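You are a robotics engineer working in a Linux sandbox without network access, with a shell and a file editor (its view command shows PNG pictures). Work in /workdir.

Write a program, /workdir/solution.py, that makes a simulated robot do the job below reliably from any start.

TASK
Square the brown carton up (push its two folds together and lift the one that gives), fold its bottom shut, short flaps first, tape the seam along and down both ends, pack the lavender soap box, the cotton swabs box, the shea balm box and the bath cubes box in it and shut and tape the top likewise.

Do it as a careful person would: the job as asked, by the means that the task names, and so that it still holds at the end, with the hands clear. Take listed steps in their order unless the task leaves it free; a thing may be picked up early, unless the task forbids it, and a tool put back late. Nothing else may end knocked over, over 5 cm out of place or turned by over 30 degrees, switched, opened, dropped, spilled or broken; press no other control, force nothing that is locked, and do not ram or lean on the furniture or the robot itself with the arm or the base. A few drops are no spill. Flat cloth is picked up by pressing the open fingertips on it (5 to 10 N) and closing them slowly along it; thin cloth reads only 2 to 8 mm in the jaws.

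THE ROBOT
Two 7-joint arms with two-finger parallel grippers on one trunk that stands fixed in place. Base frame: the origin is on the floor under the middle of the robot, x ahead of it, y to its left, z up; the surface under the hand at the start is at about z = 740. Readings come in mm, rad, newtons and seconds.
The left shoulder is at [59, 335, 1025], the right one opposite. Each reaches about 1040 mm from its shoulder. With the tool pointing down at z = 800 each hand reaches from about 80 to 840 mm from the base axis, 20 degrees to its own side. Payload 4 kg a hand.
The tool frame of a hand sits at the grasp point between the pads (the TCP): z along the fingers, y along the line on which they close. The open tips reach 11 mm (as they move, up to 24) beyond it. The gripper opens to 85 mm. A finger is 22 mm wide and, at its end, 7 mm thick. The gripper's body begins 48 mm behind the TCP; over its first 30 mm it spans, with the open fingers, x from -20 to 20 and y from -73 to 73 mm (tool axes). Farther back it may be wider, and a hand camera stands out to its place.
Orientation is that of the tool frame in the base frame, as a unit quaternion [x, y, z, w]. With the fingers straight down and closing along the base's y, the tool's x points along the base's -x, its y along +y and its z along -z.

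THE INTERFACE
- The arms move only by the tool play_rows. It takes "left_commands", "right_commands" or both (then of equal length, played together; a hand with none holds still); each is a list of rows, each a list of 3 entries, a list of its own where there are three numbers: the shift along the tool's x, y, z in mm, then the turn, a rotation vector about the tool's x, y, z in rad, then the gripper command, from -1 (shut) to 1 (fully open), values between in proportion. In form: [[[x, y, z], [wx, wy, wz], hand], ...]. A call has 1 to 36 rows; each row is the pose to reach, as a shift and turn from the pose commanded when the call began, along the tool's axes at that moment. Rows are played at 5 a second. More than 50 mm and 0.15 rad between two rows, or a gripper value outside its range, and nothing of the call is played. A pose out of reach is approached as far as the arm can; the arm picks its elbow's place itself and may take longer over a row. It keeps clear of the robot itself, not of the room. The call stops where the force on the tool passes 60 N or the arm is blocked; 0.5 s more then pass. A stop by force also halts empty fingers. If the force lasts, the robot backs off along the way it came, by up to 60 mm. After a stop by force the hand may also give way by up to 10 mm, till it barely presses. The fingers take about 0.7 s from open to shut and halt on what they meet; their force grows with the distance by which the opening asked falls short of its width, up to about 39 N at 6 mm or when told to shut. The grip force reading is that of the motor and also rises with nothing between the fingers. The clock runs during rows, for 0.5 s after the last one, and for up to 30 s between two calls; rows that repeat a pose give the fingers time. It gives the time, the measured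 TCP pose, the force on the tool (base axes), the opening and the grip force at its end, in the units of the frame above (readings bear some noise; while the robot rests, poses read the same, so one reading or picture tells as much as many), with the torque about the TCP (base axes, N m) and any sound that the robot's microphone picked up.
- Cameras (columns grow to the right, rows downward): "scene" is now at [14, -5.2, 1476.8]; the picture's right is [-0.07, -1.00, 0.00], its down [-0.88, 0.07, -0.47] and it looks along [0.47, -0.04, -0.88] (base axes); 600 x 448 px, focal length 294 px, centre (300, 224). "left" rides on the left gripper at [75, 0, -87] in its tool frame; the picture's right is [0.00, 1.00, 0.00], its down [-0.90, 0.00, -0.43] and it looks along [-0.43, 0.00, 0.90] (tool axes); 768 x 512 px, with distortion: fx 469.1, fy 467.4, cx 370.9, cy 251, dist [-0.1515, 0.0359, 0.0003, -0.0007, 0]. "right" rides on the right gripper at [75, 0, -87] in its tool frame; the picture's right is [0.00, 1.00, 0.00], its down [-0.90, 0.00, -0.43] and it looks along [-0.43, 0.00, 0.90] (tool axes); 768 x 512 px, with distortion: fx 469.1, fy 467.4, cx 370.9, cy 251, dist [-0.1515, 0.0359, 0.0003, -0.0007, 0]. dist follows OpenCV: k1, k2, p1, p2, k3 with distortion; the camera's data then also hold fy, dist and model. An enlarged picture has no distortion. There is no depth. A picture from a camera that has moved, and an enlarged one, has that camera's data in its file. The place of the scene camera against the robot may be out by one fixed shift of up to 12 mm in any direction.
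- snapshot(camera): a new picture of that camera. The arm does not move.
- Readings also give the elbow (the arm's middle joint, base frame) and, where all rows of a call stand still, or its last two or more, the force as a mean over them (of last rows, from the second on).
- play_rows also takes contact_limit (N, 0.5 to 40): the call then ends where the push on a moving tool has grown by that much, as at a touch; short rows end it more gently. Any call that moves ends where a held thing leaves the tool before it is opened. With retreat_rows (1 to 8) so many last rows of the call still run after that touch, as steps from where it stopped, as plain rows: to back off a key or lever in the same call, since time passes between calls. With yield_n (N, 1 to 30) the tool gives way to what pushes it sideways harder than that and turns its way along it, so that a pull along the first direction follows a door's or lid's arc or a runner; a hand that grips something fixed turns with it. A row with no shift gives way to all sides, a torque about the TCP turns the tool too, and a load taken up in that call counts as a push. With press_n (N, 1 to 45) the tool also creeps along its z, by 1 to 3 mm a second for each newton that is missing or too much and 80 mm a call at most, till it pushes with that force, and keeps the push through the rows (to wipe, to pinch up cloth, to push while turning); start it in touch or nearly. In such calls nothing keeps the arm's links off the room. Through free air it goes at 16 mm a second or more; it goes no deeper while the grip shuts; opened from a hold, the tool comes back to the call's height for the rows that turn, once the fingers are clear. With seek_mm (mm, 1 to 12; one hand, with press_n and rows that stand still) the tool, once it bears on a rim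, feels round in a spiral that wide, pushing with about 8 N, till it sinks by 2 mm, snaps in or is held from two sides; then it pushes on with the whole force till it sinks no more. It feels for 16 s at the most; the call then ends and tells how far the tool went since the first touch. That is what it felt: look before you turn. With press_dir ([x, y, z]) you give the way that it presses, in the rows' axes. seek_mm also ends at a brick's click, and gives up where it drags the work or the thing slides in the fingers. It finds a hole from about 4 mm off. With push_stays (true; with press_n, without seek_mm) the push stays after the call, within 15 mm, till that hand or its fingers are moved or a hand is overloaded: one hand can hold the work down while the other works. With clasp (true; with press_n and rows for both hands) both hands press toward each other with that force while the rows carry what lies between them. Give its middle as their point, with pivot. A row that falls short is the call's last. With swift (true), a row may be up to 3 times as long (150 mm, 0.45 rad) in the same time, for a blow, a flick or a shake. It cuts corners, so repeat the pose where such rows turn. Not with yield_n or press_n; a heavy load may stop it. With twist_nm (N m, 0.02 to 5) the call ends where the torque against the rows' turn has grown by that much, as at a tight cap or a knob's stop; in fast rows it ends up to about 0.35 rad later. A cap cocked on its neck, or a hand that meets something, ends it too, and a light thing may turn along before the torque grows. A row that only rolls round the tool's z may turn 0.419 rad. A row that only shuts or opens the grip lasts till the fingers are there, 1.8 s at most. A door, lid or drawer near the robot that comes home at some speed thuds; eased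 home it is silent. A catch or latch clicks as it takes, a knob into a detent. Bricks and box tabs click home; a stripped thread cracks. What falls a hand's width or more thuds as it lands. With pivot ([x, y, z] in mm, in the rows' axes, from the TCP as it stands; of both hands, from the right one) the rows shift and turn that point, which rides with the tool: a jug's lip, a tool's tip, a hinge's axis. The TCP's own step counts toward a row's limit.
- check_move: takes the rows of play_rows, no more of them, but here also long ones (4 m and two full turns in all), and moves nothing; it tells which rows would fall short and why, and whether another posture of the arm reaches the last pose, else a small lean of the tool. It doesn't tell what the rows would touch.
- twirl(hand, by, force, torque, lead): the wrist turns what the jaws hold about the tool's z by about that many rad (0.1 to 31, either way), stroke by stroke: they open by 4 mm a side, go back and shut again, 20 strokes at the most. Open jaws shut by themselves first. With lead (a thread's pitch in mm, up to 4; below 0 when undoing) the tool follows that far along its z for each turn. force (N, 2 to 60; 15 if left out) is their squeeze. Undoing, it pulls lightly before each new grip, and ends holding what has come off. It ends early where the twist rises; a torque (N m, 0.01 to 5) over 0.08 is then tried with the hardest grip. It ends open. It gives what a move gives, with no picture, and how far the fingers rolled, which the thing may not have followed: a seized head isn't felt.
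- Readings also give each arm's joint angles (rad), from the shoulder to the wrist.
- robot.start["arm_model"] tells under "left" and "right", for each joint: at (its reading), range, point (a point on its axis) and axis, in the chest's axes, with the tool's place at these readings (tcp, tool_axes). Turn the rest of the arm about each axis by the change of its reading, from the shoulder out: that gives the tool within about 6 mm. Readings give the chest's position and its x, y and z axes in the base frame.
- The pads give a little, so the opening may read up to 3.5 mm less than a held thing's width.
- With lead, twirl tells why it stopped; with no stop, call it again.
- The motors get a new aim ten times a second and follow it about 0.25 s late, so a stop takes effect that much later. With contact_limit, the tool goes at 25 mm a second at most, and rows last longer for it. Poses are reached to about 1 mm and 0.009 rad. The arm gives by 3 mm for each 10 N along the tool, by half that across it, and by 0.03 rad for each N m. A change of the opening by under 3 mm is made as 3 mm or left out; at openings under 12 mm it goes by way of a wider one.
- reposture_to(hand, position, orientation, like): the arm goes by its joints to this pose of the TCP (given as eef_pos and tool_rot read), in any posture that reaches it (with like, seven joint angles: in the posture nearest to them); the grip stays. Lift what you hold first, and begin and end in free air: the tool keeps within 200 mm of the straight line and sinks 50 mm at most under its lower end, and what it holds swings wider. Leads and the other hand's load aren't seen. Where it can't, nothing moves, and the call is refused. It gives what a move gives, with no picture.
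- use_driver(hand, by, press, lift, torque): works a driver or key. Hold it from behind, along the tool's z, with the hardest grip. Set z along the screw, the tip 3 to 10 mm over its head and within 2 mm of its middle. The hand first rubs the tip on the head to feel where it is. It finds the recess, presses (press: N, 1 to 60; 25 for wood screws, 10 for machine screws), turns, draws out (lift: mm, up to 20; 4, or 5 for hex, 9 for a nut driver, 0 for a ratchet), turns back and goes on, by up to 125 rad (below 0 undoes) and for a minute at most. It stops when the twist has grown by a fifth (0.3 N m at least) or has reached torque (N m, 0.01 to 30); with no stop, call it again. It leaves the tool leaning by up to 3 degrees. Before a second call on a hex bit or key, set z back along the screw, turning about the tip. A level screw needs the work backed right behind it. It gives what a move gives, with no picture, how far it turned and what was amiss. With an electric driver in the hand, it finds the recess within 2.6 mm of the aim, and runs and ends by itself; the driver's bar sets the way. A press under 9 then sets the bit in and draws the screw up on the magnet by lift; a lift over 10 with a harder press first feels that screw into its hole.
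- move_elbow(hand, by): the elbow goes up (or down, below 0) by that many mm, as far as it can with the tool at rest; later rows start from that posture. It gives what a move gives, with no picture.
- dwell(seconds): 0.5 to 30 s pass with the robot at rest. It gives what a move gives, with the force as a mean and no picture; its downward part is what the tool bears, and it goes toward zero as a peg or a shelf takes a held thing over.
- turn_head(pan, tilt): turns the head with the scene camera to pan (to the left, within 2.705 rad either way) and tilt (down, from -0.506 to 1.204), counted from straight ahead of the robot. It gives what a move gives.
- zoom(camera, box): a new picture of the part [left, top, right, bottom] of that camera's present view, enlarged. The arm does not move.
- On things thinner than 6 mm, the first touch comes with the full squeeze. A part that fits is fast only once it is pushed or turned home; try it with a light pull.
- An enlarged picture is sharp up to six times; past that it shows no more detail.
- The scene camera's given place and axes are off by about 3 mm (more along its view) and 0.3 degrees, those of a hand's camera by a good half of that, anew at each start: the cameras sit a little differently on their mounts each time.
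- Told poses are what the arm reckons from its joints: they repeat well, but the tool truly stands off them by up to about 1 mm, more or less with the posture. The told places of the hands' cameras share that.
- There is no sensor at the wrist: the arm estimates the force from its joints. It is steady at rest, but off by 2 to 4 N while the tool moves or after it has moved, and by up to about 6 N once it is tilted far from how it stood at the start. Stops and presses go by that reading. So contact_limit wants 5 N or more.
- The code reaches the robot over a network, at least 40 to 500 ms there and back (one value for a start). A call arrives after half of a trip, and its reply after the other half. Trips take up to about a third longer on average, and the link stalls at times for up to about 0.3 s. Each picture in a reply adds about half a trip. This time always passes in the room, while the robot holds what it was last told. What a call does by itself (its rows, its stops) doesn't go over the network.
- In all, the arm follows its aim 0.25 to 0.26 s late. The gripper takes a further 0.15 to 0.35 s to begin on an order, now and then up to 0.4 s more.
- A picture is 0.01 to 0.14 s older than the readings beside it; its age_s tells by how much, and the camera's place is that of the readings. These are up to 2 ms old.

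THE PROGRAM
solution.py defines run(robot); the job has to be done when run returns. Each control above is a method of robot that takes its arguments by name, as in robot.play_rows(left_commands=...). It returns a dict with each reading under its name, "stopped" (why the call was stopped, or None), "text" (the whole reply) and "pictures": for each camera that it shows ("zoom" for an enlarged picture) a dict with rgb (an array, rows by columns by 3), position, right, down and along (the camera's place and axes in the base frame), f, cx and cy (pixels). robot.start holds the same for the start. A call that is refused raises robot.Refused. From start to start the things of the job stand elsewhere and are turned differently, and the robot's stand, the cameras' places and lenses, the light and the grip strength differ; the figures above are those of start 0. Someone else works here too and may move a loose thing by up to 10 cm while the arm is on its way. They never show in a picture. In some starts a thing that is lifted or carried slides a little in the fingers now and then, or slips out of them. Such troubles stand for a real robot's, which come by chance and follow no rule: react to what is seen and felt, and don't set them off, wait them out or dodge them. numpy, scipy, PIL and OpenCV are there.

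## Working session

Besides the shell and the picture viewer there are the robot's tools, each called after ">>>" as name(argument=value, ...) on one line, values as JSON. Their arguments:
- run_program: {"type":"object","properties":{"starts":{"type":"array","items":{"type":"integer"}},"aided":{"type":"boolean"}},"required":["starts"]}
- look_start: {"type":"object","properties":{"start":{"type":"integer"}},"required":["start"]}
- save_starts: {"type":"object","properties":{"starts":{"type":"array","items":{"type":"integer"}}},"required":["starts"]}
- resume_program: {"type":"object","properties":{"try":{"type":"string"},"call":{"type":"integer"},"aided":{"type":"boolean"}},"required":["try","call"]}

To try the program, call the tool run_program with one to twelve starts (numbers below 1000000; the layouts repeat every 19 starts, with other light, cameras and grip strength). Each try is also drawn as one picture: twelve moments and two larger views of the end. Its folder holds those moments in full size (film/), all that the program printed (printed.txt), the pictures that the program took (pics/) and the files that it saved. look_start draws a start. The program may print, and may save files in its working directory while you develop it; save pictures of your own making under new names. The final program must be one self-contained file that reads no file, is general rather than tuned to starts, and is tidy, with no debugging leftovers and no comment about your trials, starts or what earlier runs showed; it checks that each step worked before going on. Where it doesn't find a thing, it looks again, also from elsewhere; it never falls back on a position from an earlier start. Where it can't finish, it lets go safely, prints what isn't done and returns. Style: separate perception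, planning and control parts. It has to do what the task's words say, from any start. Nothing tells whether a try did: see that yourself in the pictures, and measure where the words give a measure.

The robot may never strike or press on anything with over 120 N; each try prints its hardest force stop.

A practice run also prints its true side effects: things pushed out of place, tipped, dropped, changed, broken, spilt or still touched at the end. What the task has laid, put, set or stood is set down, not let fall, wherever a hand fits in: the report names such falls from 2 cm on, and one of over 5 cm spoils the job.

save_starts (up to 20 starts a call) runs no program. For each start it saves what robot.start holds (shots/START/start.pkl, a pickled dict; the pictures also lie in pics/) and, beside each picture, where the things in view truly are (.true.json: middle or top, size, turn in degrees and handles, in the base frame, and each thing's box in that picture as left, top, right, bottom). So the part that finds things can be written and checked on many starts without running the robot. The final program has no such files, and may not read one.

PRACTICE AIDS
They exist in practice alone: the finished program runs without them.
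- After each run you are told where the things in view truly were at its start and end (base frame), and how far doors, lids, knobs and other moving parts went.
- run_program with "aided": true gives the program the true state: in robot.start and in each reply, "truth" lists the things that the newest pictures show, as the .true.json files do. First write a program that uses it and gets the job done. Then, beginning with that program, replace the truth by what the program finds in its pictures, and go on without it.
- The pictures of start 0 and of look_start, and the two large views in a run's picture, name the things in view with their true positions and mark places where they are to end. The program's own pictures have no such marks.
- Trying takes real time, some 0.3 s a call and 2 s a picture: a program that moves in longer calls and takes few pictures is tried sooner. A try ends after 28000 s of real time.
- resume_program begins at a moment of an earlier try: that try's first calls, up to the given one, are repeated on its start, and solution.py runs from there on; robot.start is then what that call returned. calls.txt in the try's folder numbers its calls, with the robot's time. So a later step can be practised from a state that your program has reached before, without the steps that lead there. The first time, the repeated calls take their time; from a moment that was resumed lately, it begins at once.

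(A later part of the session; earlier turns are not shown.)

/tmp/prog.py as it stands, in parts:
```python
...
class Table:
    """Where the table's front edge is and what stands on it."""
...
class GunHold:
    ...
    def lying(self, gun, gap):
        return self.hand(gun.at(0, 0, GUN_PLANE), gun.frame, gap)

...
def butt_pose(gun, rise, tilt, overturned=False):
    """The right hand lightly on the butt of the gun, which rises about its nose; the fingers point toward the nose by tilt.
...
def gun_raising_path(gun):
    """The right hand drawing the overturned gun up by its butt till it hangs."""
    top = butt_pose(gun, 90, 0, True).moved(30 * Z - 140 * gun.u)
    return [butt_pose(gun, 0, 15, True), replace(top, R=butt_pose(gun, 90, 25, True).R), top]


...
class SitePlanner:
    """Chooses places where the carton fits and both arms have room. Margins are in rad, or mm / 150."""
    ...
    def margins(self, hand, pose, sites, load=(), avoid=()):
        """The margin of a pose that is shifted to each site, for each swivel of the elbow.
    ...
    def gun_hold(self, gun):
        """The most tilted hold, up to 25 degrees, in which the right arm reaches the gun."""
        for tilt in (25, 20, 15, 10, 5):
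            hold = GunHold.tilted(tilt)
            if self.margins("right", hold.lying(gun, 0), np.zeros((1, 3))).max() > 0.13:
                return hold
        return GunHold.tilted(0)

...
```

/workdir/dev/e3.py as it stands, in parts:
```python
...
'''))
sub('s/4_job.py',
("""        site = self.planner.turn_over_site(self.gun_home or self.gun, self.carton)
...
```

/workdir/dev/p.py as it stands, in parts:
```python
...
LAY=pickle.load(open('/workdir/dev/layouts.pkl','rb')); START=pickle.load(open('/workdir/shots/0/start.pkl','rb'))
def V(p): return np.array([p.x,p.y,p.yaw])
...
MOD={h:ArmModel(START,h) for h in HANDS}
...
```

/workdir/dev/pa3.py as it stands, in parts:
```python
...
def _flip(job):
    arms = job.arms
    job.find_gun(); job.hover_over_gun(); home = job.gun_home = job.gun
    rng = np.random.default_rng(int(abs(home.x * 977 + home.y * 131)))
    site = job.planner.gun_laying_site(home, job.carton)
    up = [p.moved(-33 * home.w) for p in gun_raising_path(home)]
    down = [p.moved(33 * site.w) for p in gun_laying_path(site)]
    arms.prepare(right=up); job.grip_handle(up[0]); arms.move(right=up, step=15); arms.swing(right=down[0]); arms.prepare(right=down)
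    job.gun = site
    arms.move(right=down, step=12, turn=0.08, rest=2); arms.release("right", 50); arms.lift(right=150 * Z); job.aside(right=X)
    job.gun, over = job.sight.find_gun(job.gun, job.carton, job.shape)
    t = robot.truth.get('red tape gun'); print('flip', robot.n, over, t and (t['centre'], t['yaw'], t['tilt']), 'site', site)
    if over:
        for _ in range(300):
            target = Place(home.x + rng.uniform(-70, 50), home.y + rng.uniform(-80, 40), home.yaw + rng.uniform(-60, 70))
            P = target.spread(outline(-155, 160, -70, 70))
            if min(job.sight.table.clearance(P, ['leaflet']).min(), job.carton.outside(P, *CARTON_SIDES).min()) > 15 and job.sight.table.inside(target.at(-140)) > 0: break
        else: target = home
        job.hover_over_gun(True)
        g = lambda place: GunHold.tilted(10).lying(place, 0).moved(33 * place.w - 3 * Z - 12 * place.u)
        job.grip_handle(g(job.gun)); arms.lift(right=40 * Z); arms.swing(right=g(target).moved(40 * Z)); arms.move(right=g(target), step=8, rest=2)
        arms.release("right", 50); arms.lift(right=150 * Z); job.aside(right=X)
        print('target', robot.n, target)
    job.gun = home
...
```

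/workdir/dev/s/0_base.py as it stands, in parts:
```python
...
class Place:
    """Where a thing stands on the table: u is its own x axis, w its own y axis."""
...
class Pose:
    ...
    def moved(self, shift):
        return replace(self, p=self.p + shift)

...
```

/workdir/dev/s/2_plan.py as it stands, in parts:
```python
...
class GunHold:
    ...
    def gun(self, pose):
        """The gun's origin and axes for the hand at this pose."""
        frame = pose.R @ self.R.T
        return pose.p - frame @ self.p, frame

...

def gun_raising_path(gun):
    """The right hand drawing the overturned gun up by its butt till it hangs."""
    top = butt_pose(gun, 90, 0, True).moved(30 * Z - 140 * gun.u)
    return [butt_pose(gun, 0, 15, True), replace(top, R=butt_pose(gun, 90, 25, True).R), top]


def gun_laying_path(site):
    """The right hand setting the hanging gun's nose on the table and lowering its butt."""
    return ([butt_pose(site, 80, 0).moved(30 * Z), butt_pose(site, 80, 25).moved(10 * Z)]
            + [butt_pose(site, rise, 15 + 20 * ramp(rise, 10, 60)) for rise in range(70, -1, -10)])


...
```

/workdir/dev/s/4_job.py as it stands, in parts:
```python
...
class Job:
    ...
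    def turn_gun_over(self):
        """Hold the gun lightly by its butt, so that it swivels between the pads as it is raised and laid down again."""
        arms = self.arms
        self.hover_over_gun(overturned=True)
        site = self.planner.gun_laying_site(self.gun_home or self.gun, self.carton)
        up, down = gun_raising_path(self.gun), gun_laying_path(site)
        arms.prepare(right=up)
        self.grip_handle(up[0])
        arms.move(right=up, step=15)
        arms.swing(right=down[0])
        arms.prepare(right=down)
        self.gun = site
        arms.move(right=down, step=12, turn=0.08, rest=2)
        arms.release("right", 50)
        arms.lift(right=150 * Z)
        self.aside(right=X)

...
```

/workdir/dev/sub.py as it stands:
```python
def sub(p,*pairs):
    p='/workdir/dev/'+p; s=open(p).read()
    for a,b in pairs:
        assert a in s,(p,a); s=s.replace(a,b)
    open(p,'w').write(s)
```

```bash
cd /workdir && sed -n 300,460p dev/s/2_plan.py && sed -n 1,150p dev/s/2_plan.py
```

```text
        """Where to tip the carton over, and the hands' pitch at the start; if flat, it is also opened there."""
        footprint = [outline(-185, 185, -FLAT_HALF, FLAT_HALF)]
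        if flat:
            footprint = [outline(-OUT_LONG, FLAT_RIGHT, -FLAT_HALF, FLAT_HALF),
                         outline(FLAT_LEFT - 34, FLAT_RIGHT + 32, -45, 45)]
        best = (-np.inf,)
        for yaw, pitch in itertools.product((-102, -96, -90, -84, -78), (40, 30, 20)):
            origin = Place(0, 0, yaw)
            score = np.minimum(self.floor_margin(yaw, np.vstack(footprint), self.sites, 2),
                               self.edge_margin(yaw, self.sites))
            poses = [clasp_poses(origin.at(0, 0, height), origin.u, half, CLASP_TILT, pitch - turned)
                     for height, turned in ((OUT_SHORT, 0), (FLAT_HALF, 0), (FLAT_HALF, 90), (70, 90))
                     for half in (CLASP_HALF, 135)]
            if flat:
                poses += [(left_fold_pose(origin, 30, 0), right_fold_pose(origin, angle)) for angle in (2, 96, 140)]
            for pair in poses:
                for hand, pose in zip(HANDS, pair):
                    score = np.minimum(score, self.margins(hand, pose, self.sites).max(1))
            away = np.hypot(self.sites[:, 0] - near.x, self.sites[:, 1] - near.y)
            score = np.minimum(score, 0.3) - away / 6000 - abs(yaw + 90) / 600 + pitch / 1500
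            i = score.argmax()
            best = max(best, (score[i], *self.sites[i, :2], yaw, pitch))
        if best[0] < -0.1:
            raise Trouble("there is no room on the table to turn the carton over")
        return Place(*best[1:4]), best[4]

    def gun_hold(self, gun):
        """The most tilted hold, up to 25 degrees, in which the right arm reaches the gun."""
        for tilt in (25, 20, 15, 10, 5):
            hold = GunHold.tilted(tilt)
            if self.margins("right", hold.lying(gun, 0), np.zeros((1, 3))).max() > 0.13:
                return hold
        return GunHold.tilted(0)

    def viewing_pose(self, carton, rim):
        """The left hand with its camera looking down on the open carton from its left."""
        return Pose(carton.at(0, 0, rim + FLAP + 80) + 150 * Y, leaning(Y, 15, Y), FULL_GAP)

    def end_viewing_pose(self, hand, carton, rim):
        """A hand with its camera on the end wall on its side."""
        out = -self.models[hand].side * carton.u
        options = []
        for turn, across, tilt in itertools.product((0, 30, -30, 60, -60), (0, -40, 40), (10, 0)):
            side = spin(Z, turn) @ out
            R = leaning(side, tilt, side)
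            pose = Pose(carton.at(0, across, rim + 170) + (OUT_LONG + 100) * out - R @ HAND_CAMERA, R, FULL_GAP)
            margin = min(self.margins(hand, pose, np.zeros((1, 3))).max(), 0.35)
            options.append((margin - abs(turn) / 600 - abs(across) / 800 + tilt / 500, pose))
        return max(options, key=lambda option: option[0])[1]

    def gun_rest(self, gun, hold):
        """The hand's pose for laying the gun down; where that tilt is out of reach, the table turns it in the fingers."""
        rest = hold.lying(gun, 0)
        while rest.R[:, 2] @ gun.u > 0.05 and self.margins("right", rest, np.zeros((1, 3))).max() < 0.1:
            rest = replace(rest, R=spin(gun.w, 3) @ rest.R)
        return rest

    def gun_laying_site(self, home, carton):
        """Where near its home there is room to lay the hanging gun down; the wrist needs the nose to the right."""
        sites = np.array([(home.x + x, home.y + y, 0.0) for x in range(-150, 151, 10) for y in range(-120, 121, 10)])
        best = (-np.inf,)
        for yaw in range(-90, -19, 10):
            origin = Place(0, 0, yaw)
            swept, bulk = (sites[:, None, :2] + origin.spread(outline(*sides))
                           for sides in ((GUN_BUTT[0] - 60, GUN_NOSE + 70, -80, 65), (0, GUN_NOSE, -60, 60)))
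            rooms = [self.table.clearance(swept, ["leaflet"]), carton.outside(swept, *CARTON_SIDES),
                     self.table.inside(bulk), bulk[..., 1] - home.y + 220]
            score = np.min([room.min(1) / 150 for room in rooms]
                           + [self.margins("right", pose, sites).max(1) for pose in gun_laying_path(origin)], 0)
            i = score.argmax()
            best = max(best, (score[i], *sites[i, :2], yaw))
        if best[0] < 0:
            raise Trouble("there is no room on the table to turn the tape gun over")
        return Place(*best[1:])

    def taping_margin(self, origin, hold, sites, rim):
        """The margin of both arms along the whole strip, each with its elbow at its best place."""
        right = [hold.rolling(origin, rim, *where) for where in APPROACH + STRIP]
        right = [self.margins("right", pose, sites, load=hold.balls(pose)) for pose in right]
        left = [self.margins("left", seam_hold_pose(origin, rim, press), sites, avoid=hold.start_balls(origin, rim))
                for press in (0, -65)]
        return np.minimum(np.min(left, 0).max(1), np.min(right, 0).max(1))

    def taping_site(self, hold, rim):
        """Where to shut and tape the carton, and to pack it if it stands upright."""
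        best = (-np.inf,)
        for yaw in range(-170, -124, 5):
            origin = Place(0, 0, yaw)
            score = np.minimum(self.floor_margin(yaw, outline(*CARTON_SIDES), self.sites, 8), self.edge_margin(yaw, self.sites))
            sites = self.sites[score > -0.1]
            score = np.minimum(score[score > -0.1], self.taping_margin(origin, hold, sites, rim))
            poses = [(hand, pose.moved(lift * Z)) for angle, lift in ((0, 40), (45, 0), (90, 0))
                     for hand, pose in zip(HANDS, short_flap_poses(origin, rim, angle, angle, back=lift / 2))]
            poses += [(hand, long_flap_pose(origin, rim, side, angle).moved(lift * Z))
                      for hand, side in zip(HANDS, (-1, 1)) for angle, lift in ((0, 30), (90, 0))]
            poses += [("left", side_hold_pose(origin, rim, 0))]
            if rim == RIM_UPRIGHT:
                poses += [("left", pose) for pose in packing_poses(origin)]
            for hand, pose in poses:
                score = np.minimum(score, self.margins(hand, pose, sites).max(1))
            if len(sites):
                i = score.argmax()
                best = max(best, (score[i], *sites[i, :2], yaw))
        if best[0] < -0.05:
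            raise Trouble("there is no room on the table to tape the carton")
        return Place(*best[1:])

    def site_clear_of(self, grasp, carton):
        """The nearest place where the open carton can be packed and leaves the left hand room for this grasp."""
        origin = Place(0, 0, carton.yaw)
        room = np.array([hand_room(grasp.moved(-site), origin) for site in self.sites])
        score = np.min([(room - HAND_ROOM) / 120, self.edge_margin(carton.yaw, self.sites),
                        self.floor_margin(carton.yaw, outline(*CARTON_SIDES), self.sites, 8),
                        self.margins("right", pinch_pose(origin, RIM_UPRIGHT, 0), self.sites).max(1),
                        *[self.margins("left", pose, self.sites).max(1) for pose in packing_poses(origin)]], 0)
        i = np.argmax(np.minimum(score, 0.12) - np.hypot(self.sites[:, 0] - carton.x, self.sites[:, 1] - carton.y) / 1000)
        if score[i] < 0:
            raise Trouble("there is no room to draw the carton away from the box")
        return Place(*self.sites[i, :2], carton.yaw)

    def box_grip(self, box, others, carton, quarters=range(4)):
        """The box with its w axis to the best side for the camera, and the open left hand where it has the most room."""
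        finger, options = outline(0, 9, -PAD_HALF, PAD_HALF, 6), []
        for turned in map(box.turned, quarters):
            place, (width, length, _) = turned.place, turned.size
            if width > FULL_GAP - 16:
                continue
            pose, model = box_pose(turned), self.models["left"]
            ease = min(self.margins("left", pose, np.zeros((1, 3))).max(), np.pi - 0.1 - abs(model.usual(pose)[6]), 0.25)
            for along, left, right in itertools.product(np.arange(0, min(36, length / 2 - 6), 3), *[(11, 8, 5, 3.5, 2.5)] * 2):
                pads = place.spread(np.vstack([(finger + (width / 2 + slack, along)) * (side, 1)
                                               for side, slack in ((-1, left), (1, right))]))
                grasp = box_pose(turned, along, (right - left) / 2).opened(width + left + right)
                room = min(left, right, hand_room(grasp, carton) / 2, *[other.clearance(pads).min() + 1 for other in others])
                score = min(room, 6) + room / 10 - abs(along - 6) / 20 - abs(left - right) / 10 + 12 * ease + place.w @ (X - Y) / 4
                options.append((score, turned, grasp))
        if not options:
            raise Trouble(f"the {box.name} lies so that it cannot be taken")
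        return max(options, key=lambda option: option[0])[1:]

    def slide_path(self, start, goal):
        """Places by which the flat carton gets to the goal with the most room."""
        points = outline(FLAT_LEFT, FLAT_RIGHT, -FLAT_HALF, FLAT_HALF)
        middle = (FLAT_LEFT + FLAT_RIGHT) / 2
        a, b = start.shifted(middle), goal.shifted(middle)
        best = None
        for turned, dx, dy in itertools.product((0.5, 0.15, 0.85), (0, -25, -50), (0, -25, 25)):
            half = a.toward(b, 0.5)
            via = Place(half.x + dx, half.y + dy, a.toward(b, turned).yaw)
            path = [p.toward(q, f).shifted(-middle) for p, q in ((a, via), (via, b)) for f in (0.25, 0.5, 0.75, 1)]
            room = [self.table.clearance(p.spread(points)).min() for p in path]
            score = np.minimum(room, 25).sum() + 4 * min(min(room), 15) - np.hypot(dx, dy) / 10
            if best is None or score > best[0]:
                best = (score, path)
        return best[1]


# ======================================================================================
# Planning: hand poses for each manoeuvre, and where on the table to do them
# ======================================================================================

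FOLD_GAP = 68.0             # the fingers' spread on the flat carton and on its end walls
CLASP_HALF = 108.0          # a clasp aims this far from the middle, so that it squeezes gently
CLASP_TILT, TURN_TILT = 50.0, 12.0
HOLD_SIDE = 33.0            # the hand on the short flaps leaves this room for the first long flap
START_LEAN, FIRST_LEAN, TOP_LEAN, END_LEAN, CUT_LEAN = 10.0, 15.0, 20.0, 54.0, 34.0
START_DEPTH, END_DEPTH = 51.0, 47.0             # the tape runs to about the middle of each end wall
WALL_ROLL = OUT_LONG + ROLLER_RADIUS            # the roller's middle as it touches an end wall

# Places of the roller's middle as (along the seam, above the top, lean of the gun).
APPROACH = ((-72, 82, FIRST_LEAN), (-80, 42, FIRST_LEAN), (-OUT_LONG, 27, FIRST_LEAN),
            (-WALL_ROLL - 6, 18, FIRST_LEAN), (-WALL_ROLL - 13, 0, FIRST_LEAN), (-WALL_ROLL - 13, -START_DEPTH, START_LEAN))
STRIP = ((-WALL_ROLL, -START_DEPTH, START_LEAN), (-HALF_LONG, 12, FIRST_LEAN), (HALF_LONG, 12, TOP_LEAN),
         (WALL_ROLL, 0, END_LEAN), (WALL_ROLL, -END_DEPTH, END_LEAN), (WALL_ROLL + 20, -END_DEPTH, CUT_LEAN))
STACK_OFFSET, GRIP_DEPTH = 49.0, 18.0
CARRY_HEIGHT = TABLE + RIM_UPRIGHT + FLAP + 65      # of the TCP with a box in the hand

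# The carton's section about the clasped point as (away from the robot, up), before each quarter turn.
QUARTER_TURNS = {
    "tube": ((-FLAT_HALF, FLAT_HALF), (-OUT_SHORT, OUT_SHORT)),
    "inverted": ((-OUT_SHORT, OUT_SHORT), (-FLAT_HALF, WALL / 2 + BOARD)),
    "lying": ((-FLAT_HALF + 12, WALL / 2 + BOARD + 12), (-OUT_SHORT, OUT_SHORT)),
}


def slide_poses(flat, height):
    """Both hands on top of the flat carton."""
    return (Pose.touching(flat.at(FLAT_LEFT + 40, 0, height), axes(-Z, flat.u), 0.0),
            Pose.touching(flat.at(FLAT_RIGHT - 40, 0, height), axes(-Z, flat.u), 0.0))


def flat_viewing_poses(flat):
    """Both hands with their cameras looking down on the flat carton."""
    return [Pose(flat.at(HALF_SHORT + side * 110, 55, 215), axes(-Z, flat.w), FULL_GAP) for side in (-1, 1)]


def left_fold_pose(flat, tilt, push):
    """The left fingers against the fold that stays on the table."""
    spot = flat.at(FLAT_LEFT + push, 0, 0.6 + 2 * PAD_HALF * sin(tilt) + 4 * ramp(tilt, 10, 30))
    return Pose.touching(spot, leaning(-flat.u, tilt, -flat.u), FOLD_GAP, x=-PAD_HALF)


def right_fold_pose(flat, angle, push=0.0, press=0.0, hooked=False):
    """The right fingers on the fold that rises, with the end walls at this angle to the table.

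    The near finger keeps to the wall; on the way up the far one swings over the top to press on it.
    """
    u, w = flat.u, flat.w
    dip, swing = (1.0, 1.0) if hooked else (ramp(angle, 45, 62), ramp(angle, 60, 82))
    closing = cos(13 * dip) * (u * sin(55 * swing) - w * cos(55 * swing)) - sin(13 * dip) * Z
    fingers = unit(-Z + closing * closing[2])
    side = np.cross(closing, fingers)
    R = axes(fingers, side * np.sign(side @ (u + w)))
    short = 2 * HALF_SHORT
    height = short * sin(angle) - 4 * ramp(angle, 10, 30) - press
    along = HALF_LONG + short * cos(angle) + BOARD * sin(angle)
    if angle > 80:
        along -= max(0.0, BOARD + short * sin(angle) - height) * cos(angle) / sin(angle)
    spot = flat.at(along - push, -FOLD_GAP / 2, height) - FOLD_GAP / 2 * closing
    return Pose.touching(spot, R, FOLD_GAP, x=-PAD_HALF)


def clasp_poses(middle, u, half, tilt, pitch=0.0):
    """Both hands against the end walls, leaning out by tilt and toward the robot by pitch."""
    up = cos(pitch) * Z - sin(pitch) * np.cross(Z, u)
    poses = []
    for out in (-u, u):
        R = axes(-sin(tilt) * out - cos(tilt) * up, -cos(tilt) * out + sin(tilt) * up)
        poses.append(Pose.touching(middle + half * out, R, FOLD_GAP, x=PAD_HALF))
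    return tuple(poses)


def clasp_middle(carton, shape):
    """The place under the point about which the carton is tipped."""
    return carton.shifted(HALF_SHORT * cos(shape.wall) * (shape.stand == "tube"), -12.0 * (shape.stand == "lying"))


def clasp_height(section, turned):
    """How high the clasped point is while the carton, turned by this angle, just touches the table."""
    return max(a * sin(turned) - b * cos(turned) for a, b in itertools.product(*section))


def pinch_pose(carton, rim, gap):
    """A hand astride the far long flap."""
    return Pose(carton.at(0, HALF_SHORT + BOARD / 2, rim + FLAP - 18), axes(-Z, -carton.u), gap)


def flap_point(hinge, out, angle, radius):
    """A point on the outer face of a flap that is folded in by this angle."""
    return hinge + radius * (cos(angle) * Z - sin(angle) * out) + BOARD * (cos(angle) * out + sin(angle) * Z)


def short_flap_poses(carton, rim, left_angle, right_angle, back=0.0):
    """The shut left hand behind its short flap, and the open right hand astride the other one."""
    u, height, tilt = carton.u, rim - SHORT_DROP, 20 + 25 * ramp(left_angle, 10, 45)
    hinge = carton.at(-HALF_LONG - back, HOLD_SIDE - 9, height)
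    radius, edge = (56.0, -PAD_HALF) if left_angle <= 90 - tilt else (56.0 - 2 * PAD_HALF, PAD_HALF)
    R = spin(u, 12) @ leaning(-u, tilt, -u)
    left = Pose.touching(flap_point(hinge, -u, left_angle, radius), R, 0.0, x=edge)
    hinge = carton.at(HALF_LONG + back, HOLD_SIDE, height)
    spot = flap_point(hinge, u, right_angle, 62.0 + 5.5 * ramp(right_angle, 60, 90))
    right = Pose.touching(spot - FULL_GAP / 2 * u, axes(-Z, carton.w), FULL_GAP)
    return left, right


def long_flap_pose(carton, rim, side, angle, press=0.0, lead=0.0):
    """The fingertips on the top edge of the long flap on this side; lead takes them toward its hinge.

    The camera is toward the far side for both hands, so the left hand leans more as it nears the right one.
    """
    out = side * carton.w
    tilt = 35.0 if side > 0 else 28 + 20 * ramp(angle, 0, 40)
    hinge, R = carton.at(0, side * HALF_SHORT, rim), leaning(out, tilt, carton.w)
    if angle <= 90 - tilt:
        spot, edge = flap_point(hinge, out, angle, FLAP), -lead
    else:
        spot, edge = flap_point(hinge, out, angle, FLAP - PAD_HALF - lead), PAD_HALF
    return Pose.touching(spot - press * Z, R, FULL_GAP / 2, x=side * edge)


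def seam_hold_pose(carton, rim, press):
    """The left hand astride the seam, near the end that is taped last."""
    R = leaning(carton.u, 8, carton.u)
    return Pose.touching(carton.at(62, 0, rim + BOARD - press), R, 72.0, x=PAD_HALF)


def side_hold_pose(carton, rim, press):
    """The left hand on the near long flap, out of the gun's way."""
    R = leaning(-carton.w, 43, carton.w)
    return Pose.touching(carton.at(0, -58, rim + BOARD - press), R, 72.0, x=-PAD_HALF)


@dataclass(frozen=True, eq=False)
class GunHold:
    """How the right hand holds the gun: the TCP and the tool's axes in the gun's frame."""
    p: np.ndarray
    R: np.ndarray

    @staticmethod
    def tilted(tilt):
        return GunHold(GUN_GRIP, leaning(-X, tilt, X))

    @property
    def tilt(self):
        return float(np.degrees(np.arcsin(self.R[0, 2])))
```

```bash
cd /workdir && cat dev/s/3_control.py && cat dev/t42.py && cat dev/p.py && ls runs | tail -20
```

```text
# ======================================================================================
# Control
# ======================================================================================

class Arms:
    """Moves the hands through poses in the base frame and keeps track of what they were last told."""

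    ROWS_PER_CALL = 36

    def __init__(self, robot, models):
        self.robot, self.models, self.reading = robot, models, robot.start
        self.told = {hand: self.measured(hand) for hand in HANDS}
        self.held = {}      # the width of what each hand holds
        self.sounds = []

    def measured(self, hand):
        turn = Rotation.from_quat(self.reading[hand + "_tool_rot"]).as_matrix()
        return Pose(np.array(self.reading[hand + "_eef_pos"], float), turn, self.opening(hand))

    def opening(self, hand):
        return float(self.reading[hand + "_opening"])

    def joints(self, hand):
        return np.array(self.reading[hand + "_joint angles"], float)

    def force(self, hand):
        return np.array(self.reading[hand + "_ft_force"], float)

    def torque(self, hand):
        return np.array(self.reading[hand + "_torque"], float)

    def give(self, hand):
        """How far a load has pushed the hand off the pose it was told."""
        return self.measured(hand).p - self.told[hand].p

    def heard(self, sound):
        return any(sound in line for line in self.sounds)

    def _check_loads(self):
        for hand, width in list(self.held.items()):
            squeezed = self.opening(hand) > self.told[hand].gap + 0.8 and self.reading[hand + "_gripper_force"] > 3
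            if not squeezed or abs(self.opening(hand) - width) > 5:
                del self.held[hand]
                raise Trouble(f"the {hand} hand has lost its hold")

    def _note(self, reading):
        self.reading = reading
        self.sounds += [line for line in reading["text"].splitlines() if line.startswith("heard")]

    def _adopt(self, hand):
        self.told[hand] = self.measured(hand).opened(self.told[hand].gap)

    def _rows(self, legs, step, turn):
        """Poses for each hand, row by row, through its waypoints; the hands pass their waypoints together."""
        now = {hand: self.told[hand] for hand in legs}
        rows = []
        for i in range(max(map(len, legs.values()))):
            goal = {hand: poses[min(i, len(poses) - 1)] for hand, poses in legs.items()}
            count = max(max(np.linalg.norm(goal[hand].p - now[hand].p) / step,
                            np.linalg.norm(now[hand].turn_to(goal[hand])) / turn) for hand in legs)
            count = max(1, int(np.ceil(count - 1e-6)))
            rows += [{hand: now[hand].toward(goal[hand], k / count) for hand in legs} for k in range(1, count + 1)]
            now = goal
        return rows

    def _play(self, rows, options):
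        """One call. Returns the number of rows that were done, and why it stopped, if it did."""
        commands = {}
        for hand in rows[0]:
            start = self.told[hand]
            commands[hand + "_commands"] = [
                [(start.R.T @ (row[hand].p - start.p)).tolist(), start.turn_to(row[hand]).tolist(),
                 float(np.clip(2 * row[hand].gap / FULL_GAP - 1, -1, 1))] for row in rows]
        try:
            self._note(self.robot.play_rows(**commands, **options))
        except self.robot.Refused as refusal:
            raise Trouble(f"a move was refused: {refusal}") from refusal
        stop = self.reading["stopped"]
        if not stop:
            self.told.update(rows[-1])
            short = [line for line in self.reading["text"].splitlines() if "out of reach" in line]
            for hand in rows[0]:
                if any(line.startswith(hand) for line in short):
                    self._adopt(hand)
            return len(rows), short[0] if short else None
        number = re.search(r"row (\d+)", stop)
        done = min(int(number.group(1)), len(rows)) if number else len(rows)
        self.told.update(rows[done - 1])
        for hand in HANDS:
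            self._adopt(hand)
        return done, stop

    def reposture(self, hand, pose, q=None):
        """Go by the joints to a nearby pose in free air, in this posture or the usual one."""
        q = self.models[hand].usual(pose) if q is None else q
        try:
            self._note(self.robot.reposture_to(hand=hand, position=pose.p.tolist(), like=q.tolist(),
                                               orientation=Rotation.from_matrix(pose.R).as_quat().tolist()))
        except self.robot.Refused:
            return
        self.told[hand] = pose.opened(self.told[hand].gap)

    def unwind(self, hand):
        """Bring an arm whose hand is far from everything into its usual posture, if it is not."""
        model, q = self.models[hand], self.joints(hand)
        if q[1] < 0.05 or q[5] < 0.1 or abs(q[4]) > 2 or model.swivel(model.forward(q)[2]) < 3:
            self.reposture(hand, self.told[hand])

    def _set_elbow(self, hand, q):
        """Swing the elbow to its place in this posture, with the tool at rest."""
        model = self.models[hand]
        now = model.forward(self.joints(hand))[2]
        if model.swivel(now) < 2:
            return self.reposture(hand, self.told[hand], q)
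        try:
            self._note(self.robot.move_elbow(hand=hand, by=float(model.forward(q)[2][3, 2] - now[3, 2])))
        except self.robot.Refused:
            pass

    def ready_elbow(self, hand, poses, enough=0.05, avoid=()):
        """Set the elbow so that the arm can follow the poses. Returns how many of them it then can."""
        model, q = self.models[hand], self.joints(hand)
        margins = model.margins_along(q, poses, avoid)
        if margins.min() >= enough:
            return len(poses)

        def merit(margins, swivel):
            return np.minimum.accumulate(np.minimum(margins, 0.35)).mean() + min(margins.min(), 0.35) - abs(swivel - 40) / 900

        best = (merit(margins, 40), margins, None)
        for swivel, posture in model.swung(q, self.told[hand]):
            margins = model.margins_along(posture, poses, avoid)
            if merit(margins, swivel) > best[0] + 0.01:
                best = (merit(margins, swivel), margins, posture)
        _, margins, posture = best
        if posture is not None:
            self._set_elbow(hand, posture)
        tight = np.flatnonzero(margins < min(0.04, margins[0] - 0.01))
        return max(2, tight[0] - 2) if len(tight) else len(poses)

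    def prepare(self, left=None, right=None, avoid=()):
        """Set the elbows for a whole manoeuvre while the hands are still free."""
        for hand, poses in zip(HANDS, (left, right)):
            if poses is not None:
                self.ready_elbow(hand, [row[hand] for row in self._rows({hand: list(poses)}, 60, 0.2)], 0.25, avoid)

    def move(self, left=None, right=None, step=45.0, turn=0.13, rest=0, **options):
        """Play waypoints (or one pose) for one hand or both. Returns whether a touch ended it early."""
        legs = {hand: [poses] if isinstance(poses, Pose) else list(poses)
                for hand, poses in zip(HANDS, (left, right)) if poses is not None}
        rows = self._rows(legs, step, turn)
        rows += rows[-1:] * rest
        for _ in range(len(rows) + 4):
            if not rows:
                break
            before = dict(self.told)
            count = min(self.ready_elbow(hand, [row[hand] for row in rows[:self.ROWS_PER_CALL]]) for hand in rows[0])
            done, stop = self._play(rows[:count], options)
            self._check_loads()
            if not stop:
                rows = rows[done:]
            elif "left the tool" in stop:
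                # Fingers that come free of a load read like a loss, so go on.
                rest_of = [{**before, **row} for row in rows[done - 1:]]
                rows = self._rows({hand: [row[hand] for row in rest_of] for hand in HANDS}, step, turn)
            elif "contact_limit" in options and "out of reach" not in stop:
                return True
            else:
                raise Trouble(stop)
        return False

    def grip(self, hand, gap):
        self.move(**{hand: self.told[hand].opened(gap)}, rest=4)

    def take(self, hand, gap, width):
        self.grip(hand, gap)
        self.held[hand] = width
        self._check_loads()

    def release(self, hand, gap):
        del self.held[hand]
        self.grip(hand, gap)

    def lift(self, left=None, right=None, step=30.0):
        """Shift the hands by these vectors."""
        shifts = {hand: shift for hand, shift in zip(HANDS, (left, right)) if shift is not None}
        self.move(**{hand: self.told[hand].moved(shift) for hand, shift in shifts.items()}, step=step)

    def _roll_path(self, hand, goal):
        """Waypoints to the goal that roll the way round for which the wrist has the room."""
        start = self.told[hand]
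        upright = [spin_between(pose.R[:, 2], -Z) @ pose.R for pose in (start, goal)]
        roll = np.degrees(np.arctan2(np.cross(upright[0][:, 0], upright[1][:, 0])[2], upright[0][:, 0] @ upright[1][:, 0]))
        model, best = self.models[hand], None
        for angle in (roll, roll - 360 * np.sign(roll)):
            path = []
            for share in np.linspace(0, 1, 9)[1:]:
                along = unit((1 - share) * start.R[:, 2] + share * goal.R[:, 2])
                R = spin_between(-Z, along) @ spin(Z, share * angle) @ upright[0]
                path.append(Pose(start.p + share * (goal.p - start.p), R, goal.gap))
            q, beyond = self.joints(hand), 0.0
            for pose in path:
                q = model.follow(q, pose, limited=False)[0]
                beyond = max(beyond, abs(q[6]) - 2.6)
            cost = beyond + abs(angle) / 720
            if best is None or cost < best[0]:
                best = (cost, path)
        return best[1]

    def carry(self, hand, goal):
        """Go to a pose in free air with a long load, by the way that leaves the joints the most room."""
        start, model = self.told[hand], self.models[hand]
        best = (-np.inf, None)
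        for share, turned, inward in itertools.product((0.25, 0.5), (0.25, 0.5, 0.75), (0, 60, 120)):
            via = start.toward(goal, turned)
            p = start.p + share * (goal.p - start.p)
            via = replace(via, p=p + inward * unit((model.shoulder - p) * [1, 1, 0])).level(max(start.p[2], goal.p[2]) - 30)
            rows = [row[hand] for row in self._rows({hand: [via, goal]}, 80, 0.25)]
            merit = min(model.margins_along(self.joints(hand), rows).min(), 0.25) - inward / 3000
            best = max(best, (merit, via), key=lambda option: option[0])
        self.move(**{hand: [best[1], goal]}, step=30, turn=0.1)

    def swing(self, left=None, right=None):
        """Go straight to poses in free air, however far the hands have to roll."""
        self.move(**{hand: self._roll_path(hand, goal) for hand, goal in zip(HANDS, (left, right)) if goal is not None},
                  turn=0.145)
exec(open('/workdir/dev/p.py').read())
exec(open('/workdir/dev/table_truth.py').read())
def real(L):
    T=Table(); c,u=L['leaf']
    T.places={"table's edge":Place(L['edge'],-170,0),'leaflet':Place(c[0],c[1],np.degrees(np.arctan2(u[1],u[0]))),'tray':Place(*L['tray'][0][:2],L['tray'][1]),'tape gun':Place(*L['gun'])}
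    return T
def one(i):
    L=LAY[i]; T=real(L); P=SitePlanner(MOD,T); g=Place(*L['gun']); m=MOD['right']
    row=[]
    for rim in (RIM_INVERTED,RIM_UPRIGHT):
        c=P.taping_site(P.gun_hold(g),rim); t0=time.time()
        try: site=P.gun_laying_site(g,c)
        except Trouble: row.append(f'{V(c)} none'); continue
        down=gun_laying_path(site)
        mg=[P.margins('right',p,np.zeros((1,3))).max() for p in down]
        q7=[m.usual(p)[6] for p in (down[0],down[3],down[-1])]
        row.append(f'{V(c)} {V(site)} {min(mg):.2f} q7 {np.round(q7,1)} {P.gun_hold(site).tilt:.0f}')
    return f'{i} {V(g)} {row}'
print('\n'.join(Pool(2).map(one,range(19))))
"""offline perception helpers"""
import os,sys,pickle,glob,time
os.environ['OMP_NUM_THREADS']=os.environ['OPENBLAS_NUM_THREADS']='1'
src=''.join(open(f'/workdir/dev/s/{f}').read() for f in sorted(os.listdir('/workdir/dev/s')) if f.endswith('.py'))
open('/tmp/prog.py','w').write(src); exec(compile(src,'/tmp/prog.py','exec'))
_h=open('/workdir/dev/h.py').read(); exec(_h[_h.index('def true_carton'):_h.index('class TruthSight')]); exec(_h[_h.index('KINDS = '):_h.index('def run(')])
sys.path.insert(0,'/workdir/dev'); from sh import shots,montage
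cv2.setNumThreads(1); np.set_printoptions(precision=1,suppress=True,linewidth=200)
LAY=pickle.load(open('/workdir/dev/layouts.pkl','rb')); START=pickle.load(open('/workdir/shots/0/start.pkl','rb'))
def V(p): return np.array([p.x,p.y,p.yaw])
def draw(view,model,origin,frame,k=1,col=(0,255,0),im=None):
    if im is None: im=cv2.resize(np.uint8(view.rgb),None,fx=k,fy=k,interpolation=cv2.INTER_CUBIC)
    m=model.seen_from(frame.T@(view.position-origin))
    for p in (view.project(m[0][:,0]@frame.T+origin)+.5)*k-.5: cv2.circle(im,tuple(np.int32(np.round(p*8))),8,col,-1,cv2.LINE_AA,3)
    for n,s in m[2].items():
        for p in (view.project(s@frame.T+origin)+.5)*k-.5: cv2.circle(im,tuple(np.int32(np.round(p*8))),10,(0,0,255),-1,cv2.LINE_AA,3)
    return im

MOD={h:ArmModel(START,h) for h in HANDS}
def hand_pose(r,h): return Pose(np.array(r[h+'_eef_pos'],float),Rotation.from_quat(r[h+'_tool_rot']).as_matrix(),float(r[h+'_opening']))
def hulls_of(s): return [x for h in HANDS for x in arm_hulls(MOD[h].forward(np.array(s['reading'][h+'_joint angles']))[2],hand_pose(s['reading'],h))]
def view_of(s,shift=(0,0,0)): return View(s['picture'],shift,hulls_of(s))
def masked(v): return np.uint8(v.rgb*(0.55+0.45*v.clear[...,None])+(1-v.clear[...,None])*[0,0,90])
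def rect(view,origin,frame,z,x0,x1,y0,y1,k=3,model=None,gain=1.0):
    xs,ys=np.meshgrid(np.arange(x0,x1,1/k),np.arange(y1,y0,-1/k))
    P=origin+np.dstack([xs,ys,0*xs+z])@frame.T
    im=np.uint8(np.clip(gain*cv2.remap(view.rgb,np.float32(view.project(P)),None,cv2.INTER_CUBIC),0,255))
    for x in range(x0//10*10+10,x1,10): cv2.line(im,(int((x-x0)*k),0),(int((x-x0)*k),8),(0,255,0)); x%20 or cv2.putText(im,str(x),(int((x-x0)*k)-10,20),0,0.35,(0,255,0))
    for y in range(y0//20*20+20,y1,20): cv2.line(im,(0,int((y1-y)*k)),(8,int((y1-y)*k)),(0,255,0)); cv2.putText(im,str(y),(10,int((y1-y)*k)+4),0,0.35,(0,255,0))
    if model is not None:
        eye=frame.T@(view.position-origin); E=model.seen_from(eye)[0][:,0]; E=eye+(E-eye)*((z-eye[2])/(E[:,2:]-eye[2]))
        for p in E: cv2.circle(im,(int((p[0]-x0)*k*8),int((y1-p[1])*k*8)),8,(0,255,255),-1,cv2.LINE_AA,3)
    return im
_M={}
def mount_of(s):
    k=int(s['f'].split('start')[1].split('/')[0]); h=s['camera']
    if (k,h) not in _M:
        f=f'/workdir/shots/{k}/start.pkl'
        if os.path.exists(f): st=pickle.load(open(f,'rb')); _M[k,h]=camera_mount(st['pictures'][h],hand_pose(st,h))
        else: _M[k,h]=HAND_CAMERA
    return _M[k,h]
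SHIFT={'start0': (-5.2,-5.1,16.5), 'start7': (1.9,-4.4,10.9), 'start1': (-3.6,-0.5,13.6), 'start10': (-4.5,1.5,8.0), 'start12': (3.0,-2.1,10.4), 'start16': (-2.2,-1.0,8.1), 'start17': (6.5,7,1.8), 'start18': (4.5,-1.0,5.0), 'start2': (-0.1,3.6,9.4), 'start26': (0.1,-7.4,6.5), 'start8': (1.2,-5.5,12.0)}
def good_view(s):
    if s['camera']=='scene': return view_of(s,SHIFT.get(s['f'].split('/')[-2][4:],(0,0,8)))
    p=hand_pose(s['reading'],s['camera']); return view_of(s,p.p+p.R@mount_of(s)-np.array(s['picture']['position']))
from multiprocessing import Pool
def over(pattern,fn):
    return sum(Pool(2).map(fn,[r.split('/')[-1] for r in sorted(glob.glob('/workdir/runs/'+pattern))]),[])
def stats(name,A):
    A=np.array(A,float); np.set_printoptions(precision=2); print(name,len(A),'mean',A.mean(0),'sd',A.std(0),'\n   min',A.min(0),'max',A.max(0))
def true_hold(s):
    t=s['truth']['red tape gun']; m=hand_pose(s['reading'],'right'); c,h=m.R.T@(t['centre']-m.p),m.R.T@(t['handles'][0]-m.p)
    tilt=np.degrees(np.arctan2((c-h)[2],(c-h)[0])); R=leaning(-X,tilt,X); p=-R@c; p[1]=GUN_GRIP[1]; return GunHold(p,R),m
def shot(r,n): s=pickle.load(open(f'/workdir/runs/{r}/shot_{n:03d}.pkl','rb')); s['f']=f'/workdir/runs/{r}/x'; return s
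065_start202
065_start203
066_start190
066_start208
066_start209
066_start210
066_start211
066_start212
066_start213
066_start215
066_start216
066_start217
066_start218
066_start302
067_start190
067_start198
067_start202
067_start206
067_start208
067_start211
```

```bash
cd /workdir && for r in 067_start202 067_start206 067_start208 067_start190; do echo == $r; grep -a -E "flip|target|Could not|Not done" runs/$r/printed.txt | cut -c1-260 | head -12; done; grep -n "GUN_" dev/s/0_base.py; cat mk2.sh lgs.sh mkfinal.sh
```

```text
== 067_start202
flip 113 True ([495.0, -541.0, 767.0], -60.0, 176) site Place(x=np.float64(500.75), y=np.float64(-551.25), yaw=-60)
target 129 Place(x=415.1921673167255, y=-523.9809049513866, yaw=-27.93114576531791)
Could not tape the bottom at attempt 1: right hand out of reach, approached as far as the arm can: row 1 (row 1: joint 4 at its end (1 is at the shoulder); short by 29.0 mm and 0.017 rad).
Could not tape the bottom at attempt 2: right hand out of reach, approached as far as the arm can: row 1 (row 1: joint 4 at its end (1 is at the shoulder); short by 29.0 mm and 0.017 rad).
Could not tape the bottom at attempt 3: right hand out of reach, approached as far as the arm can: row 1 (row 1: joint 4 at its end (1 is at the shoulder); short by 23.0 mm and 0.017 rad).
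== 067_start206
flip 102 True ([540.0, -458.0, 768.0], -60.0, 174) site Place(x=np.float64(532.0), y=np.float64(-454.0), yaw=-60)
target 118 Place(x=398.40213275707515, y=-539.1890213450035, yaw=-29.193871069241986)
Could not tape the bottom at attempt 1: right hand out of reach, approached as far as the arm can: row 1 (row 1: joint 4 at its end (1 is at the shoulder); short by 30.0 mm and 0.0 rad).
Could not tape the bottom at attempt 2: right hand out of reach, approached as far as the arm can: row 1 (row 1: joint 4 at its end (1 is at the shoulder); short by 29.0 mm and 0.0 rad).
Could not tape the bottom at attempt 3: right hand out of reach, approached as far as the arm can: row 1 (row 1: joint 4 at its end (1 is at the shoulder); short by 28.0 mm and 0.0 rad).
== 067_start208
Could not tape the bottom at attempt 1: right hand out of reach, approached as far as the arm can: row 2 (row 2: joint 4 at its end (1 is at the shoulder); short by 9.0 mm and 0.0 rad).
TROUBLE call 89 right hand out of reach, approached as far as the arm can: row 2 (row 2: joint 4 at its end (1 is at the shoulder); short by 9.0 mm and 0.0 rad) ['_flip:10', 'grip_handle:2110', 'move:1714']
== 067_start190
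flip 100 True ([487.0, -519.0, 767.0], -90.0, 176) site Place(x=np.float64(485.5), y=np.float64(-520.5), yaw=-90)
target 115 Place(x=581.5935714418097, y=-540.3220126282647, yaw=50.935520201841136)
38:GUN_PLANE = 29.0
39:GUN_GRIP = np.array([-45.0, -16.5, 5.0])
40:GUN_ROLLER = np.array([142.5, -48.5, 0.0])
41:GUN_HUB = np.array([36.5, 10.0, 0.0])
42:GUN_BUTT = np.array([-150.0, -16.5, 0.0])
43:GUN_NOSE = 154.5
#!/bin/bash
# mk2.sh 'CFG lines' : development build
cd /workdir; printf '%s\n' "$@" > dev/cfg.py; cat $(ls dev/s/*.py | sort) dev/h.py > solution.py; python3 -m py_compile solution.py
#!/bin/bash
W=400 ./lg.sh "$@" | sed 's/ q [-0-9.,]*//g; s/<[a-z_]*:[0-9]*//; s/; the commanded pose.*//; s/ play / /; s/stopped in row/stop/; s/the held thing left the tool/left/' | cut -c1-${C:-170}
#!/bin/bash
cd /workdir; cat $(ls dev/s/*.py | sort) > solution.py; python3 -m py_compile solution.py; md5sum solution.py
```

```bash
cd /workdir/dev && cat > t43.py <<'EOF'
exec(open('/workdir/dev/p.py').read())
P=SitePlanner(MOD,Table())
def mg(p): return P.margins('right',p,np.zeros((1,3))).max()
np.set_printoptions(precision=2)
for g in [Place(415,-524,-28),Place(398,-539,-29),Place(380,-500,-10),Place(450,-480,0),Place(581,-540,51),Place(600,-600,-30),Place(420,-450,-60),Place(400,-450,20),Place(380,-450,-30)]:
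    print(V(g),[ (t,round(float(min(mg(butt_pose(g,0,t,True)),mg(butt_pose(g,0,t,True).moved(45*Z)))),2)) for t in (15,5,-5,-15,-20)], 'top',[round(float(mg(p)),2) for p in gun_raising_path(g)[1:]], 'normal', P.gun_hold(g).tilt, round(float(mg(P.gun_hold(g).lying(g,0))),2))
print(np.array([L['gun'] for L in LAY]).T)
EOF
python3 t43.py; grep -n "def leaning" -A6 s/0_base.py
```

```text
112:def leaning(out, tilt, camera):
113-    """A hand that points down, its wrist leaning toward `out`, with its camera toward `camera`."""
114-    return spin(np.cross(Z, out), tilt) @ axes(-Z, camera)
115-
116-
117-def tip_length(gap):
118-    """How far the fingertips reach beyond the TCP at this opening."""Traceback (most recent call last):
  File "/workdir/dev/t43.py", line 6, in <module>
    print(V(g),[ (t,round(float(min(mg(butt_pose(g,0,t,True)),mg(butt_pose(g,0,t,True).moved(45*Z)))),2)) for t in (15,5,-5,-15,-20)], 'top',[round(float(mg(p)),2) for p in gun_raising_path(g)[1:]], 'normal', P.gun_hold(g).tilt, round(float(mg(P.gun_hold(g).lying(g,0))),2))
                                    ~~^^^^^^^^^^^^^^^^^^^^^^^
  File "/workdir/dev/t43.py", line 3, in mg
    def mg(p): return P.margins('right',p,np.zeros((1,3))).max()
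                      ~~~~~~~~~^^^^^^^^^^^^^^^^^^^^^^^^^^^
  File "/tmp/prog.py", line 1374, in margins
    free = np.minimum(np.minimum(chest, post), self.table.leaflet_distance(point) - 10)
                                               ~~~~~~~~~~~~~~~~~~~~~~~~~~~^^^^^^^
  File "/tmp/prog.py", line 903, in leaflet_distance
    leaflet = self.places["leaflet"]
              ~~~~~~~~~~~^^^^^^^^^^^
KeyError: 'leaflet'
```

```bash
cd /workdir/dev && sed -i 's/^P=SitePlanner(MOD,Table())/T=Table(); T.places={"leaflet":Place(800,300,0)}; P=SitePlanner(MOD,T)/' t43.py && python3 t43.py
```

```text
[ 415 -524  -28] [(15, -0.04), (5, 0.13), (-5, 0.3), (-15, 0.46), (-20, 0.54)] top [0.76, 0.59] normal 19.999999999999996 0.14
[ 398 -539  -29] [(15, -0.07), (5, 0.1), (-5, 0.27), (-15, 0.44), (-20, 0.52)] top [0.75, 0.6] normal 14.999999999999998 0.21
[ 380 -500  -10] [(15, -0.15), (5, 0.01), (-5, 0.17), (-15, 0.27), (-20, 0.3)] top [0.68, 0.62] normal 14.999999999999998 0.14
[ 450 -480    0] [(15, 0.05), (5, 0.19), (-5, 0.35), (-15, 0.5), (-20, 0.58)] top [0.8, 0.58] normal 25.0 0.19
[ 581 -540   51] [(15, 0.89), (5, 0.89), (-5, 0.9), (-15, 0.91), (-20, 0.9)] top [0.65, 0.4] normal 25.0 0.9
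[ 600 -600  -30] [(15, 0.6), (5, 0.78), (-5, 0.91), (-15, 0.88), (-20, 0.75)] top [0.92, 0.15] normal 25.0 0.7
[ 420 -450  -60] [(15, 0.23), (5, 0.29), (-5, 0.37), (-15, 0.47), (-20, 0.52)] top [0.84, 0.6] normal 25.0 0.16
[ 400 -450   20] [(15, 0.04), (5, 0.12), (-5, 0.22), (-15, 0.33), (-20, 0.39)] top [0.72, 0.62] normal 25.0 0.17
[ 380 -450  -30] [(15, -0.2), (5, -0.03), (-5, 0.13), (-15, 0.28), (-20, 0.35)] top [0.65, 0.62] normal 5.000000000000001 0.2
[[ 545  455  405  465  394  551  455  390  380  450  390  420  381  473  510  490  440  485  450]
 [-559 -505 -575 -525 -576 -559 -610 -495 -680 -555 -520 -705 -550 -555 -485 -545 -450 -652 -450]
 [  -2  -15  -10   -3    7   10   -3   -8    0   -8    0    0   -3   -1   12  -15   15  -15   -5]]
```

```bash
cd /workdir/dev && cat > /tmp/e.py <<'EOF'
exec(open('sub.py').read())
sub('s/2_plan.py',
("def gun_raising_path(gun):", "def gun_raising_path(gun, tilt):"),
("return [butt_pose(gun, 0, 15, True), replace", "return [butt_pose(gun, 0, tilt, True), replace"),
("for rise in range(70, -1, -10)])", "for rise in np.linspace(70, 1, 8)])"),
('''    def viewing_pose(self, carton, rim):''', '''    def butt_tilt(self, gun):
        """The most tilted grip, up to 15 degrees, in which the right arm reaches the butt of the overturned gun."""
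        for tilt in (15, 5, -5, -15):
            if self.margins("right", butt_pose(gun, 0, tilt, True), np.array([0 * Z, 45 * Z])).max(1).min() > 0.16:
                return tilt
        return -20

    def viewing_pose(self, carton, rim):'''))
sub('s/4_job.py', ("gun_raising_path(self.gun), gun_laying_path(site)", "gun_raising_path(self.gun, self.planner.butt_tilt(self.gun)), gun_laying_path(site)"))
EOF
python3 /tmp/e.py; sed -i 's/gun_raising_path(home)\]/gun_raising_path(home, min(job.planner.butt_tilt(home), 15))]/' pa3.py; cd ..; ./mk2.sh TO=7 TRUE=False ATTEMPTS=3 'PATCH="pa3.py"'; grep -n "butt_tilt" solution.py
```

```text
1423:    def butt_tilt(self, gun):
2127:        up, down = gun_raising_path(self.gun, self.planner.butt_tilt(self.gun)), gun_laying_path(site)
```

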